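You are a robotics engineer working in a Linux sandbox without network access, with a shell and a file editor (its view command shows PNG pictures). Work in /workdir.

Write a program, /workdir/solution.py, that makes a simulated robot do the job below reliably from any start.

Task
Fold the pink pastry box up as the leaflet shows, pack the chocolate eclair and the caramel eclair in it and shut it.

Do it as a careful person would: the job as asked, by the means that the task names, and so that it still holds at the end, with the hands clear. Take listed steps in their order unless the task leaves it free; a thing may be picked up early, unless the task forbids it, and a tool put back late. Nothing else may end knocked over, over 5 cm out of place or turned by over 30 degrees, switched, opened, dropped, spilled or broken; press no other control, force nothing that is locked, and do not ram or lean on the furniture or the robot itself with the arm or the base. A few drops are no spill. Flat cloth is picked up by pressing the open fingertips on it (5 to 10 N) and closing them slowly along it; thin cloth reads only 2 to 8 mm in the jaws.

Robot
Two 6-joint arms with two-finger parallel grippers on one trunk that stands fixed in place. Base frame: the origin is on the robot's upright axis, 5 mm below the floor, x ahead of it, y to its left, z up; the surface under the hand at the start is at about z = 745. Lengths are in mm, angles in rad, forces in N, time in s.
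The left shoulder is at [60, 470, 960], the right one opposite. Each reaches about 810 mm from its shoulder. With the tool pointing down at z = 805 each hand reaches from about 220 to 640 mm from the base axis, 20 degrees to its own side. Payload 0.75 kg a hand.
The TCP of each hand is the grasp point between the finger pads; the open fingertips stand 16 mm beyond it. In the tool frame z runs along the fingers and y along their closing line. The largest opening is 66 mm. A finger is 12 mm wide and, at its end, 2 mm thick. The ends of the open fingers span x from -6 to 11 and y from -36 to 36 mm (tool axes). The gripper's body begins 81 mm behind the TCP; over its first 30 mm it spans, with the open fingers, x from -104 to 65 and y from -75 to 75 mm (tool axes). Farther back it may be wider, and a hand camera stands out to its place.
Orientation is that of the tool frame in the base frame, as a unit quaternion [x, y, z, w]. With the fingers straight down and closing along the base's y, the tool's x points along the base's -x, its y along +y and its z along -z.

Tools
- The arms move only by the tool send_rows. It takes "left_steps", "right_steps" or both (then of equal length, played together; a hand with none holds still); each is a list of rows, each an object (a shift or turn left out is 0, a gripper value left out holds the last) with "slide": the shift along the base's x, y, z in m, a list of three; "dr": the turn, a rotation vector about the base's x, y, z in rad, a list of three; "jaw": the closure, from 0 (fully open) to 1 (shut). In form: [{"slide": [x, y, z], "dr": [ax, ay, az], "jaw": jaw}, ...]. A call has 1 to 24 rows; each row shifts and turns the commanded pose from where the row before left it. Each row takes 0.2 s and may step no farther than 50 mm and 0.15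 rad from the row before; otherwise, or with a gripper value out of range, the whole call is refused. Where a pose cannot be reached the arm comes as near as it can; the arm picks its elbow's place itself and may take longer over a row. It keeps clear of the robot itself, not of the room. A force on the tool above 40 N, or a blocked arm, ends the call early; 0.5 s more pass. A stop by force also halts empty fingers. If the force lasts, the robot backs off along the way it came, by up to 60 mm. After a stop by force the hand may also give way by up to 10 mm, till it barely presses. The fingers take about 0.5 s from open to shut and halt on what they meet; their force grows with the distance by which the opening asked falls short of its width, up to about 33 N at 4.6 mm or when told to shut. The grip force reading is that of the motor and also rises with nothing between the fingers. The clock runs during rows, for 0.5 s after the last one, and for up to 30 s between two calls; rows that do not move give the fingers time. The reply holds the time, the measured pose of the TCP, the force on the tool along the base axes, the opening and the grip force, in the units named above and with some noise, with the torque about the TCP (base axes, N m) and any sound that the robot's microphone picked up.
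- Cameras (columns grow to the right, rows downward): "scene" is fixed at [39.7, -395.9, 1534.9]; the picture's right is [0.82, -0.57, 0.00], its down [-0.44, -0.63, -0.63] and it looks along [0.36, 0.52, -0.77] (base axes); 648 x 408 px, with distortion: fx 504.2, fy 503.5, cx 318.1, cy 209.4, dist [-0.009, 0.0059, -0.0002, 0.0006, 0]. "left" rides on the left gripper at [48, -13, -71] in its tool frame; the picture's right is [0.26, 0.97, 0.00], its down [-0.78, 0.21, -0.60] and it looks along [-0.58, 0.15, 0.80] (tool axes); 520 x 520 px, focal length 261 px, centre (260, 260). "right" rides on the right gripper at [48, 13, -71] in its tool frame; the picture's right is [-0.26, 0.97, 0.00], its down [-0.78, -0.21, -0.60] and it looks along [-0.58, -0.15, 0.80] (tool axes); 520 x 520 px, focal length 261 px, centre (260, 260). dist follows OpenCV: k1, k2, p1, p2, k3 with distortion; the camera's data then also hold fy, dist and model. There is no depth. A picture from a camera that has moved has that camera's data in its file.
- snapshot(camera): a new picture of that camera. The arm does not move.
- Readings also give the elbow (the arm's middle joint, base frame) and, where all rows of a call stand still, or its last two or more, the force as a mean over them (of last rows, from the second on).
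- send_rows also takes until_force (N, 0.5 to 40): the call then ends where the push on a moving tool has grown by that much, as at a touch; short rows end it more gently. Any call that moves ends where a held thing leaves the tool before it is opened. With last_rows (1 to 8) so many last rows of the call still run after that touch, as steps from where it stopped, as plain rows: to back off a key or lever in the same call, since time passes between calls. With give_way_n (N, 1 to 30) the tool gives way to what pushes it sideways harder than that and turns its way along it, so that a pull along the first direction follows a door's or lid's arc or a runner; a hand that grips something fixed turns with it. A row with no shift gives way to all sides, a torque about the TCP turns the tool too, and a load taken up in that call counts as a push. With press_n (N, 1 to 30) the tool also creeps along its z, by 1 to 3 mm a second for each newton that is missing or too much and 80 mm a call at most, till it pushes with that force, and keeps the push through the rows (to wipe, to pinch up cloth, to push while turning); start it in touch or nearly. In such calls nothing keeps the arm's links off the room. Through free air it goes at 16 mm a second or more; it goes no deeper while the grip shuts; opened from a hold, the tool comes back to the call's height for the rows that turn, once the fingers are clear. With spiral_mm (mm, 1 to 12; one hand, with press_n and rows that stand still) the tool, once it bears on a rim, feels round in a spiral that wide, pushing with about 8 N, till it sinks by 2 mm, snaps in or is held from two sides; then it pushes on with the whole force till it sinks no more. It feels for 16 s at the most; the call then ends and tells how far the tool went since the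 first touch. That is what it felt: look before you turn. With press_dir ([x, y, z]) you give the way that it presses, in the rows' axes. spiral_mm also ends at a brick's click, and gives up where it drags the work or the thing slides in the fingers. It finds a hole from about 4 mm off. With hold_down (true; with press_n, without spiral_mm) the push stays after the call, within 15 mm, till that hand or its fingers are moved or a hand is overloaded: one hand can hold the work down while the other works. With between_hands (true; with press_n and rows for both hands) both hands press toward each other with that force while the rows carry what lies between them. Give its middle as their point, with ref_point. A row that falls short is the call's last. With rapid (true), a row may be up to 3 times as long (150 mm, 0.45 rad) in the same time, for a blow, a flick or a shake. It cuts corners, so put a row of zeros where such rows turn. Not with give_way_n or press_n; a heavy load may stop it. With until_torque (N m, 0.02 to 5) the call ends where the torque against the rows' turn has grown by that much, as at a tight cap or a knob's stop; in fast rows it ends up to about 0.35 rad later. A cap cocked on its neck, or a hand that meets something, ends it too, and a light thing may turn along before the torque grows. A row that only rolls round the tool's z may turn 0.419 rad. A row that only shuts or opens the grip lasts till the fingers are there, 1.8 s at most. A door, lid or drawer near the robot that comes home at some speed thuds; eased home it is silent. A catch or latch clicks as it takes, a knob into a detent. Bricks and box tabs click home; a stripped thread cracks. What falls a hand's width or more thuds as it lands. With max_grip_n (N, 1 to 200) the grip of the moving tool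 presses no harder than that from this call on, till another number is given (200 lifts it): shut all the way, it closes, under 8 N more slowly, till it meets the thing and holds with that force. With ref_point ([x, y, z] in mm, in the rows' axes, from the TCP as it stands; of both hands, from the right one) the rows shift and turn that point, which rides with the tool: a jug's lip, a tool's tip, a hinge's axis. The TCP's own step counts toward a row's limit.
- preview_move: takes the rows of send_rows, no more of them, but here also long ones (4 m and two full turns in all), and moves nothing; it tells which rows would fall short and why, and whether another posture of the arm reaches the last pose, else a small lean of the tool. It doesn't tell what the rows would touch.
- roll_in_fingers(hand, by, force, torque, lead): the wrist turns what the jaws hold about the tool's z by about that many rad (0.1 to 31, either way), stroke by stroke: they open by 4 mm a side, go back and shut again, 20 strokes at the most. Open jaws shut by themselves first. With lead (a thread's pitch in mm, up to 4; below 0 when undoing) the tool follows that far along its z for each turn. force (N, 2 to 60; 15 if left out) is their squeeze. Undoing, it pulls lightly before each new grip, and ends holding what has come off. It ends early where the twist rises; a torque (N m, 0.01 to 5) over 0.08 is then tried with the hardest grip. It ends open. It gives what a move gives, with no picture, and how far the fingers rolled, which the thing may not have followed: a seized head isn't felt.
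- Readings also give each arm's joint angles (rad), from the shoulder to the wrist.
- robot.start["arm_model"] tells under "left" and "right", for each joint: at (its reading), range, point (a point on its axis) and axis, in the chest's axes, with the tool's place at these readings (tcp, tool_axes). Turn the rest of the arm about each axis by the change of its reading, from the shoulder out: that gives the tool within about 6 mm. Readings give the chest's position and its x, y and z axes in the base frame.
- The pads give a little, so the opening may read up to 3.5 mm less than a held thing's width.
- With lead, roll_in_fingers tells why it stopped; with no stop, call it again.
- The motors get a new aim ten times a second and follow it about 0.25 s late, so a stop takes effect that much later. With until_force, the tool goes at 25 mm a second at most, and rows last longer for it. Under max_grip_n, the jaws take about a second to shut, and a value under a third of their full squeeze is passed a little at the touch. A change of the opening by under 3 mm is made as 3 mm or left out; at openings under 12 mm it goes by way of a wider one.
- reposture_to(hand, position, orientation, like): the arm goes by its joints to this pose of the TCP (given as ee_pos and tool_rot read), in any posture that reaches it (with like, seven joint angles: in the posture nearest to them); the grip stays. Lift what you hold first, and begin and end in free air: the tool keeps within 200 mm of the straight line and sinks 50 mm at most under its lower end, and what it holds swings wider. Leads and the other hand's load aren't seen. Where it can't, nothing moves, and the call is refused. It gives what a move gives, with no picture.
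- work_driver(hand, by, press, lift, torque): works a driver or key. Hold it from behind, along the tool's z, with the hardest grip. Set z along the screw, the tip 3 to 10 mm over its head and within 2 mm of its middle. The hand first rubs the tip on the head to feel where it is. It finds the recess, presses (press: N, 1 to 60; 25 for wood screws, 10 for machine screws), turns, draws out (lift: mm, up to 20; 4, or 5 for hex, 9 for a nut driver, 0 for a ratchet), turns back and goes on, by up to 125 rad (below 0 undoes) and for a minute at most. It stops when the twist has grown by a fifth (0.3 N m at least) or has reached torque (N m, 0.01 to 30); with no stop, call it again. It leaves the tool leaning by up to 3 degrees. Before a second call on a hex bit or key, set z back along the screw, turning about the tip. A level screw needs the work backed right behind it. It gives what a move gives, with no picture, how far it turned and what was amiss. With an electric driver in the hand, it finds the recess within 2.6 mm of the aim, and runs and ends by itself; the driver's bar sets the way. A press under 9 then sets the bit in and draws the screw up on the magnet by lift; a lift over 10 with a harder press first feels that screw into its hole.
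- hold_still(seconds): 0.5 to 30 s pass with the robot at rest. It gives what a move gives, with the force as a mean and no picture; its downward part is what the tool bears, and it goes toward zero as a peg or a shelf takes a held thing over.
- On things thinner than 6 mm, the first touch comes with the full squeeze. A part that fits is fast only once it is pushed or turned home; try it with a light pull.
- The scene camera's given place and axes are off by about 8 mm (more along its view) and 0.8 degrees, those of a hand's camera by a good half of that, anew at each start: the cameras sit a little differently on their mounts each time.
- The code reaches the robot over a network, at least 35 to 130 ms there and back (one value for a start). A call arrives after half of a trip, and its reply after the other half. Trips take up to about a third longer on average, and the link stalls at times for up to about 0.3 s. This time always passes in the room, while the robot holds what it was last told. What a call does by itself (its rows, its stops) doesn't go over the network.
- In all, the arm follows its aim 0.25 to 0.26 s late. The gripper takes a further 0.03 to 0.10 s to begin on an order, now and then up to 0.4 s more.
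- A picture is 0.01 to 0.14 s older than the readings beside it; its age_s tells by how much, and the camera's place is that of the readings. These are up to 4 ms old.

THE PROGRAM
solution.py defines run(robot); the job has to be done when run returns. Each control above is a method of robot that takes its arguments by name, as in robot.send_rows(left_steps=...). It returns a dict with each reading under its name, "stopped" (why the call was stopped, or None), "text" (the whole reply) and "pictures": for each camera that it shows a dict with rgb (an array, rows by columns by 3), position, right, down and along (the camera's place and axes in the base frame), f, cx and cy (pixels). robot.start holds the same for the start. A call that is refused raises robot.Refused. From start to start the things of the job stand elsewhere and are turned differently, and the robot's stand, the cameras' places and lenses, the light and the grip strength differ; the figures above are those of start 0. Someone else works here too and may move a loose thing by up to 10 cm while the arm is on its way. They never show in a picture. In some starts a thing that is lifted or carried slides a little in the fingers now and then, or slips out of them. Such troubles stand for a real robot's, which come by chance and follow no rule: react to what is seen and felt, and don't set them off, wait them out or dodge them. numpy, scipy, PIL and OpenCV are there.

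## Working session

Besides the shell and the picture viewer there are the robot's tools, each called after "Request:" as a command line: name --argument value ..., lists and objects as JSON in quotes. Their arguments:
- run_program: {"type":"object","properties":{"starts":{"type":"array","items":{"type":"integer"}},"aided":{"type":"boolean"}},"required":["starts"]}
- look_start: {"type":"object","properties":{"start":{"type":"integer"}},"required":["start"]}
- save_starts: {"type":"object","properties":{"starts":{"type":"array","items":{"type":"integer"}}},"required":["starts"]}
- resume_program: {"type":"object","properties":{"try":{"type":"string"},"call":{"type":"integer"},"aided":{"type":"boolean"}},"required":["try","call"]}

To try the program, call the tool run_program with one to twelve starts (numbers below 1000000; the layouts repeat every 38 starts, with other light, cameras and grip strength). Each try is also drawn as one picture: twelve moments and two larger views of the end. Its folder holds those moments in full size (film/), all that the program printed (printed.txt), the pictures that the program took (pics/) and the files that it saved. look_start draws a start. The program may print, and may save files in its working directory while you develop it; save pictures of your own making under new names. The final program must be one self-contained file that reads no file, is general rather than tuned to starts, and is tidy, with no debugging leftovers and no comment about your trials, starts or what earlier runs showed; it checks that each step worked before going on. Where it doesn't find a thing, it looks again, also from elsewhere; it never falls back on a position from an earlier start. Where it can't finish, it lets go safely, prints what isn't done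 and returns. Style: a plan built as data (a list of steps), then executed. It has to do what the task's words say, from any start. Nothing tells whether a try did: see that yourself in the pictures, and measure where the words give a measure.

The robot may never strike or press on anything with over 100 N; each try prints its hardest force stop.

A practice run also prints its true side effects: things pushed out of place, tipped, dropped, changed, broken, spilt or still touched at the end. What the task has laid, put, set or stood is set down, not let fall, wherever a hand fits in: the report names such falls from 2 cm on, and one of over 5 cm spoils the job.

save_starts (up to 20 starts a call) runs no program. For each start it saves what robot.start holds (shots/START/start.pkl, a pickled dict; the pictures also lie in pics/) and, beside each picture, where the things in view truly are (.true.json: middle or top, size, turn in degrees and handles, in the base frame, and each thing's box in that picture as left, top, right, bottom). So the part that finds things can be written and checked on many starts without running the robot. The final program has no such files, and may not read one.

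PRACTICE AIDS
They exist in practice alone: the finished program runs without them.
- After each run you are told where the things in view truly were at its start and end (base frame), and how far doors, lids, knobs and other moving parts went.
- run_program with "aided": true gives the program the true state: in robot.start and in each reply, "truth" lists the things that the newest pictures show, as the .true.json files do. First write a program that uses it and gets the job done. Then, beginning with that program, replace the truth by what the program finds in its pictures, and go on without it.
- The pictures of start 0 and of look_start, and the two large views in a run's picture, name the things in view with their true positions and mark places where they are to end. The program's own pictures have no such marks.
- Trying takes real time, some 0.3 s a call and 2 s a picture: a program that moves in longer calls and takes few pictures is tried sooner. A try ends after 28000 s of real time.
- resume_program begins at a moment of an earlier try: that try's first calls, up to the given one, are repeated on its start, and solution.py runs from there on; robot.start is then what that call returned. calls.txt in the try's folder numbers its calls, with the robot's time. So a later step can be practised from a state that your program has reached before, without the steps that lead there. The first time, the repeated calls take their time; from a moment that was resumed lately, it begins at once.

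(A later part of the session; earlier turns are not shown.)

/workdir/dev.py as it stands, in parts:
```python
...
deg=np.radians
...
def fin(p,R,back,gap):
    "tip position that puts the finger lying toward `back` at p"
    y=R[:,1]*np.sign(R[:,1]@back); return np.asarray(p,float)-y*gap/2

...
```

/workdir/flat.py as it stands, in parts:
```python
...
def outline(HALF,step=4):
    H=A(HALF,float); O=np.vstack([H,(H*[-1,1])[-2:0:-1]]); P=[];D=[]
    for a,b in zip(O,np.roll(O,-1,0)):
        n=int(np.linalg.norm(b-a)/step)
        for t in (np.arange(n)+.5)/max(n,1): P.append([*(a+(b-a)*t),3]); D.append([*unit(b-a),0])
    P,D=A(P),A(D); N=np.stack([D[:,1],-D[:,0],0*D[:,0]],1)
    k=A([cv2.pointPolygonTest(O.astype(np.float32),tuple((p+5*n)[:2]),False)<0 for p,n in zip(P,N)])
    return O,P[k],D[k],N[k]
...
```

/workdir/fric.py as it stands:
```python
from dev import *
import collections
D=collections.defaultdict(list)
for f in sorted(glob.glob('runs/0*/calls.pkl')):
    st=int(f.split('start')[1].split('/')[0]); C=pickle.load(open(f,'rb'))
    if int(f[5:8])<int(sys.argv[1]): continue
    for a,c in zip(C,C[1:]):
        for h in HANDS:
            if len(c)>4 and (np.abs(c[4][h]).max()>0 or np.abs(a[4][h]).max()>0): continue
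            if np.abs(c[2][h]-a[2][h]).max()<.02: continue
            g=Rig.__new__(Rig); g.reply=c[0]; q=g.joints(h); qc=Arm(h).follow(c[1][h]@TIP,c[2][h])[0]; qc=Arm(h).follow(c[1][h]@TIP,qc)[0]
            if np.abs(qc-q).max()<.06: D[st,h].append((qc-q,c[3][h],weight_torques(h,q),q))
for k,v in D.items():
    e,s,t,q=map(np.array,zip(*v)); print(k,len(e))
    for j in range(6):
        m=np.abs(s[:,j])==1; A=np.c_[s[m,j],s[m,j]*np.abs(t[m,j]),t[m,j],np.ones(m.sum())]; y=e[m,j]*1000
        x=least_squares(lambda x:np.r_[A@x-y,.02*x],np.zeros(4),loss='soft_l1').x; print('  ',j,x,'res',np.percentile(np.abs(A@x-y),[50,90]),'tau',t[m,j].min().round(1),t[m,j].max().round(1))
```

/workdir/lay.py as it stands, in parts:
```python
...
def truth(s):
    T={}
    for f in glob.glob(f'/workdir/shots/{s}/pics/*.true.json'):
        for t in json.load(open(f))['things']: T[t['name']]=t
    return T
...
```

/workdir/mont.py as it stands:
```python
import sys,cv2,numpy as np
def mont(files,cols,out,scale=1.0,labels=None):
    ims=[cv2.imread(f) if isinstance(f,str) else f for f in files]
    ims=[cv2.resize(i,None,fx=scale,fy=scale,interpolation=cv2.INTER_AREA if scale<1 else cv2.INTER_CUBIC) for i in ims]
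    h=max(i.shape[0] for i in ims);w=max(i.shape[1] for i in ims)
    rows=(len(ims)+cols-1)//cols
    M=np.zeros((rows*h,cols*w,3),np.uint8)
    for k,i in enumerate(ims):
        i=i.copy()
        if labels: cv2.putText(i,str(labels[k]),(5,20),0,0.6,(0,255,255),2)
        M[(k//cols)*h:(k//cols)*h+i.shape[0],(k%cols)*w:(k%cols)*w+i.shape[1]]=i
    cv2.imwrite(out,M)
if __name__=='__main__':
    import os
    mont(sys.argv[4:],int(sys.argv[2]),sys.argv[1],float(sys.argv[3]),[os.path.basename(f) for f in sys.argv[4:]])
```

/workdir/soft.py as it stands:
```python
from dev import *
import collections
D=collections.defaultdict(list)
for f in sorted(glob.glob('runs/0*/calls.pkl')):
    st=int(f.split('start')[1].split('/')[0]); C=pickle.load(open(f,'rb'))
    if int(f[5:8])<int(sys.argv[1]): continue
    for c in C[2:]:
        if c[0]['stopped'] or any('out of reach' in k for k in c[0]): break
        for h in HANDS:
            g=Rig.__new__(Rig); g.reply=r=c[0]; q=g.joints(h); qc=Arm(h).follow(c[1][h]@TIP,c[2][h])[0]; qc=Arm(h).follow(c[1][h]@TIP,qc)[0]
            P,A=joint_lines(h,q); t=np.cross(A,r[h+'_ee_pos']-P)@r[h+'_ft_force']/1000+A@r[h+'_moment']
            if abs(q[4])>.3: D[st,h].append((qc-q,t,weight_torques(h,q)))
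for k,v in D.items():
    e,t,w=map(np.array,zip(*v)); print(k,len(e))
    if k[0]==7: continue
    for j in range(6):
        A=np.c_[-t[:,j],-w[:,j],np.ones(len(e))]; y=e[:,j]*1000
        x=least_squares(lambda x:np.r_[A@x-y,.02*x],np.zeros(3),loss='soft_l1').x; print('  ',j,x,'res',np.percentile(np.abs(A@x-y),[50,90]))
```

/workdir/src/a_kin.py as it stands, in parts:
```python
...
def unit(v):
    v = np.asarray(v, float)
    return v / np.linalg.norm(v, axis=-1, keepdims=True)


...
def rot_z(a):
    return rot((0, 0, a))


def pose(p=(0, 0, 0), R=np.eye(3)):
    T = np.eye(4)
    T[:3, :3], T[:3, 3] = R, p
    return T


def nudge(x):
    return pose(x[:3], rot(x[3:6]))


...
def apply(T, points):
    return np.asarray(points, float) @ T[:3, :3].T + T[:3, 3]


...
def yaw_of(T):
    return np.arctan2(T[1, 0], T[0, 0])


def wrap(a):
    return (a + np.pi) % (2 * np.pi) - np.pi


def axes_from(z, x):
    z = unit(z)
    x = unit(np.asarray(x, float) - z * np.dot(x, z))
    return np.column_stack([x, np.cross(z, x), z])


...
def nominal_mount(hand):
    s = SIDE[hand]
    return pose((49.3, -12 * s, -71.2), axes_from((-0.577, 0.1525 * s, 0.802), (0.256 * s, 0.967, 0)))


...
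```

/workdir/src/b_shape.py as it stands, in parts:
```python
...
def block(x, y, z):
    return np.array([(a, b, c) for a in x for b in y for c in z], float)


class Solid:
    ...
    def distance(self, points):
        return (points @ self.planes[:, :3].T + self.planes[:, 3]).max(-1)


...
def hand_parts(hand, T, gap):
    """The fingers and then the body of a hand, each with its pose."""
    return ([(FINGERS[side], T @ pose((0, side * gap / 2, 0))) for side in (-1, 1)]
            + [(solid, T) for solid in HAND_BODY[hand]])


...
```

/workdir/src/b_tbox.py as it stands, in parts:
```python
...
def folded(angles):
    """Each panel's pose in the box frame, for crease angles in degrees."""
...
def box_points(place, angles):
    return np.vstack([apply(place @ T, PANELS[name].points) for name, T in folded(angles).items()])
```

View /workdir/v/a.png

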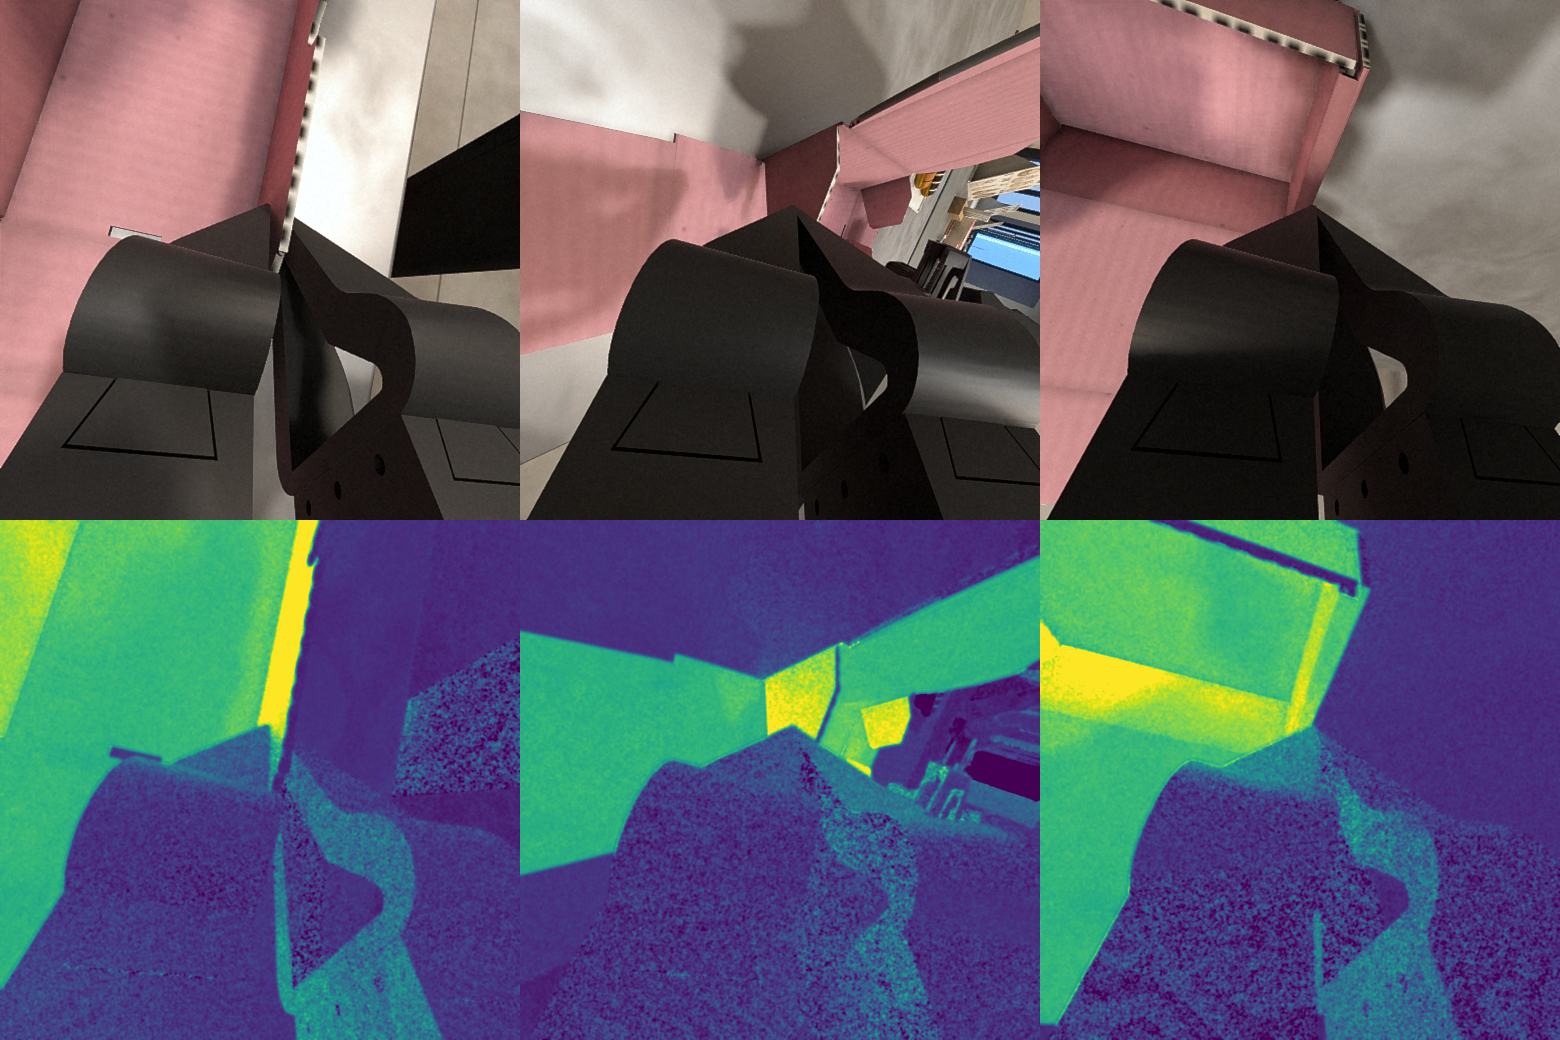

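```bash
cd /workdir && mkdir -p old && cp -r src old/src_v1 && cp dev.py prims.py old/ && mv exp_*.py o[1-5].py opt.py fric.py geo.py gm.py kp.py soft.py summ.py ident*.py old/ && cat > src/d_see.py <<'E'


# ---------------------------------------------------------------- pictures

PINK = 0.17


def given_pose(picture):
    return pose(picture["position"], axes_from(picture["along"], picture["right"]))


def sample(image, pixels, outside=0.0, order=1):
    return map_coordinates(image, [pixels[..., 1], pixels[..., 0]], order=order, cval=outside)


class View:
    """A picture with the true pose of its camera and a mask of what the robot's own parts hide."""

    def __init__(self, picture, T, parts=()):
        self.T = T
        self.focal = vec(picture["f"], picture.get("fy", picture["f"]))
        self.centre = vec(picture["cx"], picture["cy"]) - 0.5
        rgb = np.ascontiguousarray(picture["rgb"])
        if "dist" in picture:
            rgb = cv2.undistort(rgb, np.vstack([np.c_[np.diag(self.focal), self.centre], (0, 0, 1)]), vec(*picture["dist"]))
        self.rgb = cv2.GaussianBlur(rgb.astype(np.float32), (0, 0), 0.8)
        red, green, blue = cv2.split(self.rgb)
        self.light = (red + green + blue) / 3
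        self.magenta = red + blue - 2 * green
        self.pinkness = np.log((red + 15) * (blue + 15) / (green + 15)**2)
        hidden = np.zeros(red.shape, np.uint8)
        for solid, place in parts:
            points = apply(place, solid.points)
            points = points[apply(inv(T), points)[:, 2] > 4]
            if len(points):
                cv2.fillConvexPoly(hidden, cv2.convexHull(np.clip(self.pixels(points), -3e4, 3e4).astype(np.int32)), 1)
        self.hidden = cv2.dilate(hidden, np.ones((7, 7))).astype(np.float32)
        pink = (self.pinkness > PINK) & (self.magenta > 14)
        self.votes = np.where(pink, 1, -1.0 * (self.light > 60)) * (1 - self.hidden)

    def pixels(self, points):
        local = apply(inv(self.T), points)
        return self.centre + self.focal * local[..., :2] / np.maximum(local[..., 2:], 1e-3)

    def rays(self, pixels):
        flat = (pixels - self.centre) / self.focal
        return np.concatenate([flat, np.ones_like(flat[..., :1])], -1) @ self.T[:3, :3].T

    def across(self, points, along, outward):
        """For points on edges: their pixels, the edges' outward normals there, and how moving a point shifts it along that."""
        pixels = self.pixels(points)
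        normals = unit((self.pixels(points + 0.1 * along) - pixels)[:, ::-1] * (1, -1) + 1e-12)
        slopes = np.column_stack([((self.pixels(points + 0.1 * e) - pixels) * normals).sum(1) * 10 for e in np.eye(3)])
        sign = np.where((slopes * outward).sum(1, keepdims=True) < 0, -1, 1)
        return pixels, normals * sign, slopes * sign

    def pink_edges(self, pixels, normals, reach):
        """How far along each normal the pink ends; NaN where it doesn't within reach."""
        steps = np.arange(-np.ceil(reach.max()) - 3, reach.max() + 3.1, 0.5)
        lines = pixels[:, None] + normals[:, None] * steps[:, None]
        magenta, pinkness = sample(self.magenta, lines), sample(self.pinkness, lines)
        seen = sample(self.hidden, lines, 1, 0) == 0
        drop, steps = magenta[:, 4:-8] - magenta[:, 8:-4], steps[6:-6]
        fits = ((np.maximum(pinkness[:, :-12], pinkness[:, 3:-9]) > PINK + 0.04) & seen[:, :-12] & seen[:, 12:] & (drop > 7)
                & (np.minimum(pinkness[:, 9:-3], pinkness[:, 12:]) < PINK + 0.02) & (np.abs(steps) <= reach[:, None])
                & (drop >= np.roll(drop, 1, 1)) & (drop > np.roll(drop, -1, 1)))
        best = np.where(fits, np.abs(steps) / reach[:, None] - drop / 40, 9).argmin(1)
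        rows = np.arange(len(best))
        a, b, c = (drop[rows, (best + k) % len(steps)] for k in (-1, 0, 1))
        return np.where(fits[rows, best], steps[best] + 0.25 * (a - c) / np.minimum(a - 2 * b + c, -1e-6), np.nan)


def finger_mount(hand, pictures):
    """Where a hand's camera sits on its tool, from the edges of the open fingers in its pictures."""
    view = View({**pictures[0], "rgb": np.mean([p["rgb"] for p in pictures], 0)}, inv(TIP) @ nominal_mount(hand))
    nominal = view.T
    edges = (((4.9, 34.95, 0), (13.4, 53.35, -42), (0, 1, 0.4), 14), ((-3.2, 32.9, 0), (3.2, 32.9, 0), (0, -1, 0), 6),
             ((-4.85, 32.9, 0), (-24.65, 38.4, -55), (-1, -1, 0), 14))
    points, along, outward = np.transpose([
        vec(p, unit(np.subtract(b, a)), out) * (1, side, 1)
        for side in (-1, 1) for a, b, out, count in edges for p in np.linspace(a, b, count + 2)[1:-1]], (1, 0, 2))
    normals = view.across(points, along, outward)[1]
    shifts = block(*[np.arange(-15, 15.1, 1.5)] * 3)
    tried, shade = view.pixels(points - shifts[:, None]), cv2.GaussianBlur(np.log(view.light + 15), (0, 0), 2)
    contrast = sample(shade, np.clip(tried + 4 * normals, 0, 519)) - sample(shade, np.clip(tried - 4 * normals, 0, 519))
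    x = np.r_[shifts[np.clip(contrast, -1, 0.7).mean(1).argmax()], 0, 0, 0]

    def misses(x):
        view.T = pose(nominal[:3, 3] + x[:3], rot(x[3:]) @ nominal[:3, :3])
        return np.r_[((view.pixels(points) - found) * normals).sum(1) * clear, x / vec(8, 8, 8, 0.012, 0.012, 0.012)]

    found, clear = 0, 0
    for reach in (8, 5, 3):
        misses(x)
        pixels, steps = view.pixels(points), np.arange(-reach, reach + 0.1, 0.25)
        light = sample(view.light, pixels[:, None] + normals[:, None] * steps[:, None])
        rise = light[:, 6:] - light[:, :-6]
        found = pixels + normals * steps[rise.argmax(1) + 3, None]
        clear = (rise.max(1) > 10) & (np.abs(pixels - view.centre) < 250).all(1)
        x = least_squares(misses, x, loss="cauchy", x_scale="jac").x
    misses(x)
    return TIP @ view.T


# ---------------------------------------------------------------- seeing the box

NAMES = list(PANELS)


def lineage(name):
    return [name] + lineage(PANELS[name].parent) if name else []


def edge_samples():
    """Points along both faces' rims: place, direction, outward normal, panel number, and whether the card is cut there."""
    rows = []
    for number, panel in enumerate(PANELS.values()):
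        for a, b in zip(panel.outline, np.roll(panel.outline, -1, 0)):
            along, count = unit((*(b - a), 0)), int(np.linalg.norm(b - a) / 5)
            out = np.cross(along, (0, 0, 1))
            out *= np.sign(out[:2] @ (a - panel.outline.mean(0)))
            for x, y in np.linspace(a, b, 2 * count + 1)[1::2]:
                cut = all(other.solid.distance(vec(x, y, CARD / 2) + out) > 0 for other in PANELS.values())
                if not (abs(x) < 13 and y < -100 or abs(y) < 12 and abs(x) > 190):
                    rows += [(x, y, z, *along, *out, number, cut) for z in (0, CARD)]
    rows = np.array(rows)
    return rows[:, :3], rows[:, 3:6], rows[:, 6:9], rows[:, 9].astype(int), rows[:, 10] > 0


EDGE_POINTS, EDGE_ALONG, EDGE_OUT, EDGE_PANEL, EDGE_CUT = edge_samples()


def first_hit(frames, eye, rays):
    """The number of the panel that each ray meets first, or -1."""
    depths = [np.full(len(rays), 1e8)]
    for panel, T in zip(PANELS.values(), frames):
        planes = panel.solid.planes
        rate = rays @ T[:3, :3] @ planes[:, :3].T + 1e-12
        depth = -(planes[:, :3] @ apply(inv(T), eye) + planes[:, 3]) / rate
        enter, leave = np.where(rate < 0, depth, 0).max(1), np.where(rate > 0, depth, 1e9).min(1)
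        depths.append(np.where(enter < leave, enter, 1e9))
    return np.argmin(depths, 0) - 1


def visible_edges(view, frames):
    """The rim samples at which pink should end in a view: numbers, points, pixels, normals and slopes."""
    turns, eye = frames[EDGE_PANEL, :3, :3], view.T[:3, 3]
    points, along, out = (np.einsum("nij,nj->ni", turns, v) for v in (EDGE_POINTS, EDGE_ALONG, EDGE_OUT))
    points = points + frames[EDGE_PANEL, :3, 3]
    pixels, normals, slopes = view.across(points, along, out)
    facing = ((eye - points) * turns[:, :, 2]).sum(1) * (EDGE_POINTS[:, 2] - CARD / 2) > 0
    keep = np.flatnonzero((facing | ~EDGE_CUT) & (sample(view.hidden, pixels, 1, 0) == 0))
    inside, beside, beyond = (first_hit(frames, eye, view.rays(pixels[keep] + k * normals[keep])) for k in (-1.5, 1.5, 3))
    own = EDGE_PANEL[keep]
    keep = keep[(inside == own) & ((beside < 0) & (beyond < 0) | (beside == own) & EDGE_CUT[keep])]
    return keep, points[keep], pixels[keep], normals[keep], slopes[keep]


def slid(place, x, y, turn):
    return pose(place[:3, 3] + (x, y, 0), rot_z(turn) @ place[:3, :3])


def scan_box(views, place, angles, reach, turn):
    """The place within reach at which the most of the box falls on pink."""
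    points = box_points(np.eye(4), angles)[::19]
    step, twist = 20, 0.17
    while step > 2:
        span = np.arange(-round(reach / step), round(reach / step) + 1) * step
        shifts, tried = block(span, span, (0,)), []
        for a in np.arange(-round(turn / twist), round(turn / twist) + 1) * twist:
            moved = apply(slid(place, 0, 0, a), points) + shifts[:, None]
            votes = np.hstack([sample(view.votes, view.pixels(moved), 0, 0) for view in views])
            scores = np.minimum(votes, 3 * votes).sum(1) - 0.02 * np.linalg.norm(shifts, axis=1) - 2 * abs(a)
            tried.append((scores.max(), *shifts[scores.argmax(), :2], a))
        place = slid(place, *max(tried)[1:])
        reach, turn, step, twist = step, twist, step / 2, twist / 2
    return place


class Sighting:
    """The box's place and creases, fitted to the card's edges in some views.

    spread is how far off the place may be (x, y, turn), doubts the same in degrees for the creases that may have moved,
    and play for each camera's pose (shift, turn).
    """

    def __init__(self, views, place, angles, spread, doubts, play=(0.8, 0.004)):
        self.views, self.before, self.creases = views, (place, angles), list(doubts)
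        self.prior = np.r_[spread, list(doubts.values()), np.tile(np.repeat(play, 3), len(views))]
        x = np.zeros(len(self.prior))
        for width in (1, 0.7, 0.45, 0.3, 0.18, 0.1, 0.04, 0, 0):
            self.adopt(x)
            J, misses, noise, self.samples = (np.concatenate(c) for c in zip(*(self.match(i, width) for i in range(len(views)))))
            weights = np.nan_to_num(0.3 / noise**2 / (1 + (misses / noise / 2)**2)**2)
            self.covariance = np.linalg.inv(J.T @ (J * weights[:, None]) + np.diag(self.prior**-2.0))
            x += self.covariance @ (J.T @ (weights * np.nan_to_num(misses)) - x / self.prior**2)
        self.adopt(x)
        self.matched = np.abs(misses) < 3 * noise
        self.errors = dict(zip(["x", "y", "turn"] + self.creases, np.sqrt(np.diag(self.covariance))))

    def adopt(self, x):
        place, angles = self.before
        self.place = slid(place, *x[:3])
        self.angles = {**angles, **{name: angles.get(name, 0) + change for name, change in zip(self.creases, x[3:])}}
        self.seen_at = [self.place @ nudge(own) for own in x[3 + len(self.creases):].reshape(-1, 6)]

    def match(self, index, width):
        view, place = self.views[index], self.seen_at[index]
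        frames = place @ np.array(list(folded(self.angles).values()))
        samples, points, pixels, normals, slopes = visible_edges(view, frames)
        J = np.zeros((len(samples), len(self.prior)))
        moments = np.cross(points - place[:3, 3], slopes)
        J[:, :3] = np.c_[slopes[:, :2], moments[:, 2]]
        for column, name in enumerate(self.creases, 3):
            T, moves = frames[NAMES.index(name)], np.array([name in lineage(other) for other in NAMES])[EDGE_PANEL[samples]]
            J[:, column] = np.radians(np.cross(points - apply(T, PANELS[name].pivot), slopes) @ T[:3, :3] @ PANELS[name].axis) * moves
        first = 3 + len(self.creases) + 6 * index
        J[:, first:first + 6] = np.c_[slopes @ place[:3, :3], moments @ place[:3, :3]]
        scale = np.linalg.norm(slopes, axis=1)
        loose = width * np.minimum(2.5 * np.linalg.norm(J * self.prior, axis=1), 60)
        misses = view.pink_edges(pixels, normals, 2 + scale + loose) if len(samples) else np.zeros(0)
        return J, misses, 0.3 + 0.25 * scale + loose / 5, samples

    def share(self, *names):
        """The share of the expected edge points, of the named panels or of all, that were found in their places."""
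        chosen = np.isin(EDGE_PANEL[self.samples], [NAMES.index(name) for name in names or NAMES])
        return self.matched[chosen].sum() / (chosen.sum() + 2)
E
cat > t1.py <<'E'
from lay import *
m,C=pickle.load(open('fing.pkl','rb'))
E=[]
for s in range(38):
    r=pickle.load(open(f'shots/{s}/start.pkl','rb')); b=truth(s)['pink pastry box']
    for i,h in enumerate(HANDS):
        M=finger_mount(h,[r['pictures'][h]]); c=C[2*s+i]+[-2.1,0,1.35,0,0,0]; M0=nominal_mount(h); M1=pose(M0[:3,3]+c[:3],rot(c[3:])@M0[:3,:3]); E.append((inv(M)@TIP-inv(M1)@TIP)[:3,3])
    g=Rig(type('R',(),{'start':r})); t=time.time()
    V=[View(p,given_pose(p),[x for h in HANDS for x in hand_parts(h,g.tip(h),66)[:2 if h==c else 9]]) for c,p in r['pictures'].items()]
    B=scan_box(V,pose((400,100,742)),{},300,np.pi); t1=time.time()
    S=Sighting(V,B,{},(10,10,.1),{},(12,.03))
    print(s,(S.place[:2,3]-b['centre'][:2]).round(),round(np.degrees(wrap(yaw_of(S.place)-deg(b['yaw'])))),len(S.samples),round(S.share(),2),end=' | ')
print(t1-t,time.time()-t1,np.abs(E).max(0),np.std(E,0),truth(1).keys())
print([t for k,t in truth(1).items() if 'leaf' in k])
E
python3 t1.py
```

```text
0 [ 0. -3.] -1 459 0.96 | 1 [ 2. -7.] 0 361 0.94 | 2 [ -5. -10.] -1 450 0.98 | 3 [31.  3.] 122 440 0.19 | 4 [-1.  8.] -1 578 0.97 | 5 [  5. -14.] 0 542 0.81 | 6 [36. 92.] -127 401 0.08 | 7 [25. 10.] -119 500 0.18 | 8 [30. 34.] -120 496 0.13 | 9 [-14.   7.] 1 541 0.97 | 10 [2. 7.] 0 445 0.96 | 11 [ 35. -36.] 125 439 0.12 | 12 [-15.  -1.] 2 491 0.96 | 13 [-15.   5.] 2 564 0.93 | 14 [ 6. -1.] -1 458 0.91 | 15 [-2. 16.] 0 492 0.96 | 16 [-5. -3.] 3 473 0.99 | 17 [ 26. -33.] 8 427 0.44 | 18 [-3. -4.] 1 470 0.86 | 19 [50. 21.] -125 435 0.13 | 20 [51.  8.] -125 490 0.11 | 21 [7. 0.] 1 485 0.86 | 22 [8. 5.] -1 555 0.97 | 23 [ 6.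 -3.] 0 491 0.94 | 24 [-0.  2.] -2 452 0.95 | 25 [ 31. -39.] 107 520 0.13 | 26 [ 95. -51.] 128 495 0.16 | 27 [-2. 15.] -1 487 0.9 | 28 [6. 8.] -2 427 0.92 | 29 [63. 65.] -127 469 0.07 | 30 [-8. -4.] 3 457 0.97 | 31 [  3. -12.] 1 503 0.93 | 32 [60. -1.] -128 515 0.13 | 33 [58. 22.] -128 422 0.14 | 34 [-1.  1.] 0 511 0.94 | 35 [ 8. -8.] 1 402 0.96 | 36 [ -1. -14.] 1 512 0.97 | 37 [ 13. -19.] -1 430 0.94 | 0.6688494682312012 0.22153019905090332 [0.04 0.17 0.22] [0.02 0.03 0.05] dict_keys(['pink pastry box', 'chocolate eclair', 'pink pastry box inside', 'caramel eclair', 'pink pastry box lid', 'pink pastry box tuck flap', 'leaflet', 'pink pastry box right lid wing', 'pink pastry box back wall', 'pink pastry box left lid wing', 'pink pastry box right back ear', 'white eclair tray', 'pink pastry box right front ear', 'pink pastry box left back ear', 'pink pastry box front wall', 'pink pastry box right outer wall'])
[{'name': 'leaflet', 'centre': [593.0, 432.0, 875.0], 'size': [420.0, 193.0, 265.0], 'yaw': -52.0, 'tilt': 0, 'foot_top_z': [743.0, 1008.0], 'box': [170, 131, 520, 495]}]
```

```bash
cd /workdir && python3 - <<'E'
s=open('src/d_see.py').read()
a=s.index('def scan_box'); b=s.index('class Sighting')
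s=s[:a]+'''def scan_box(views, place, angles, reach, turn):
    """The place within reach at which the most of the box falls on pink."""
    points = box_points(np.eye(4), angles)[::13]

    def tries(place, reach, turn, step, twist):
        span = np.arange(-round(reach / step), round(reach / step) + 1) * step
        shifts = block(span, span, (0,))
        for a in np.arange(-round(turn / twist), round(turn / twist) + 1) * twist:
            moved = apply(slid(place, 0, 0, a), points) + shifts[:, None]
            votes = np.hstack([sample(view.votes, view.pixels(moved), 0, 0) for view in views])
            scores = np.minimum(votes, 2 * votes).sum(1) - 0.02 * np.linalg.norm(shifts, axis=1) - abs(a)
            yield scores.max(), slid(place, *shifts[scores.argmax(), :2], a)

    best = heapq.nlargest(5, tries(place, reach, turn, 20, 0.16), key=lambda t: t[0])
    for step in (10, 5, 2.5):
        best = [max(tries(T, step, step / 125, step, step / 125), key=lambda t: t[0]) for _, T in best]
    return max(best, key=lambda t: t[0])[1]


'''+s[b:]
open('src/d_see.py','w').write(s)
E
cat > t1.py <<'E'
from lay import *
for s in range(38):
    r=pickle.load(open(f'shots/{s}/start.pkl','rb')); b=truth(s)['pink pastry box']
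    g=Rig(type('R',(),{'start':r})); t=time.time()
    V=[View(p,given_pose(p),[x for h in HANDS for x in hand_parts(h,g.tip(h),66)[:2 if h==c else 9]]) for c,p in r['pictures'].items() if c=='scene']
    B=scan_box(V,pose((400,100,742)),{},300,np.pi); t1=time.time()
    S=Sighting(V,B,{},(10,10,.1),{},(12,.03))
    print(s,(S.place[:2,3]-b['centre'][:2]).round(),round(np.degrees(wrap(yaw_of(S.place)-deg(b['yaw'])))),len(S.samples),round(S.share(),2),end=' | ')
print(t1-t,time.time()-t1)
E
python3 t1.py
```

```text
0 [ 4. -3.] 0 218 0.95 | 1 [ 7. -1.] 0 191 0.96 | 2 [-11.  -9.] -1 248 0.97 | 3 [1. 7.] 0 240 0.84 | 4 [ -2. -15.] 0 265 0.97 | 5 [ 9. 11.] 0 248 0.66 | 6 [ -6. -14.] 0 212 0.61 | 7 [ 7. -1.] 0 222 0.92 | 8 [-10. -12.] 0 244 0.75 | 9 [-4. 13.] 0 256 0.98 | 10 [9. 8.] -1 230 0.97 | 11 [-14.   2.] 1 257 0.94 | 12 [-2.  0.] 1 250 0.96 | 13 [-21.  12.] 0 260 0.96 | 14 [ 18. -14.] 0 158 0.79 | 15 [-10.  12.] 0 254 0.97 | 16 [-4. -1.] 0 257 0.98 | 17 [44. 10.] -102 167 0.12 | 18 [-16.  -6.] 2 206 0.74 | 19 [-27.  -8.] 0 264 0.95 | 20 [ 77. -58.] 110 246 0.15 | 21 [14.  1.] 0 260 0.88 | 22 [25. 17.] -1 243 0.98 | 23 [14.  4.] 0 248 0.91 | 24 [  1. -16.] -1 226 0.96 | 25 [-23.   4.] 0 248 0.98 | 26 [-20. -19.] 0 238 0.85 | 27 [ -5. -11.] 0 227 0.85 | 28 [ 3. -6.] 0 233 0.88 | 29 [10.  7.] 1 262 0.97 | 30 [ 1. -1.] 0 228 0.96 | 31 [-10. -11.] 1 229 0.94 | 32 [ 4. -7.] 0 255 0.98 | 33 [7. 4.] 0 255 0.81 | 34 [-3. -2.] 0 226 0.96 | 35 [15. -1.] 0 258 0.96 | 36 [ 4. -9.] 0 239 0.97 | 37 [ 10. -21.] 1 201 0.94 | 0.4700949192047119 0.09839296340942383
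```

```bash
cd /workdir && python3 mont.py v/a.png 3 0.75 $(for s in 17 20 5 6 14 18; do echo shots/$s/pics/000_scene.png; done); python3 - <<'E'
import pickle,numpy as np
R=[pickle.load(open(f'/workdir/shots/{s}/start.pkl','rb')) for s in range(38)]
for k in('left_ee_pos','right_ee_pos'): a=np.array([r[k] for r in R]); print(a.min(0),a.max(0))
E
```

```text
[282.1 -37.4 939.7] [ 435.4  408.2 1083.4]
[ 281.8 -771.2  929.8] [ 454.6  -28.1 1066. ]
```

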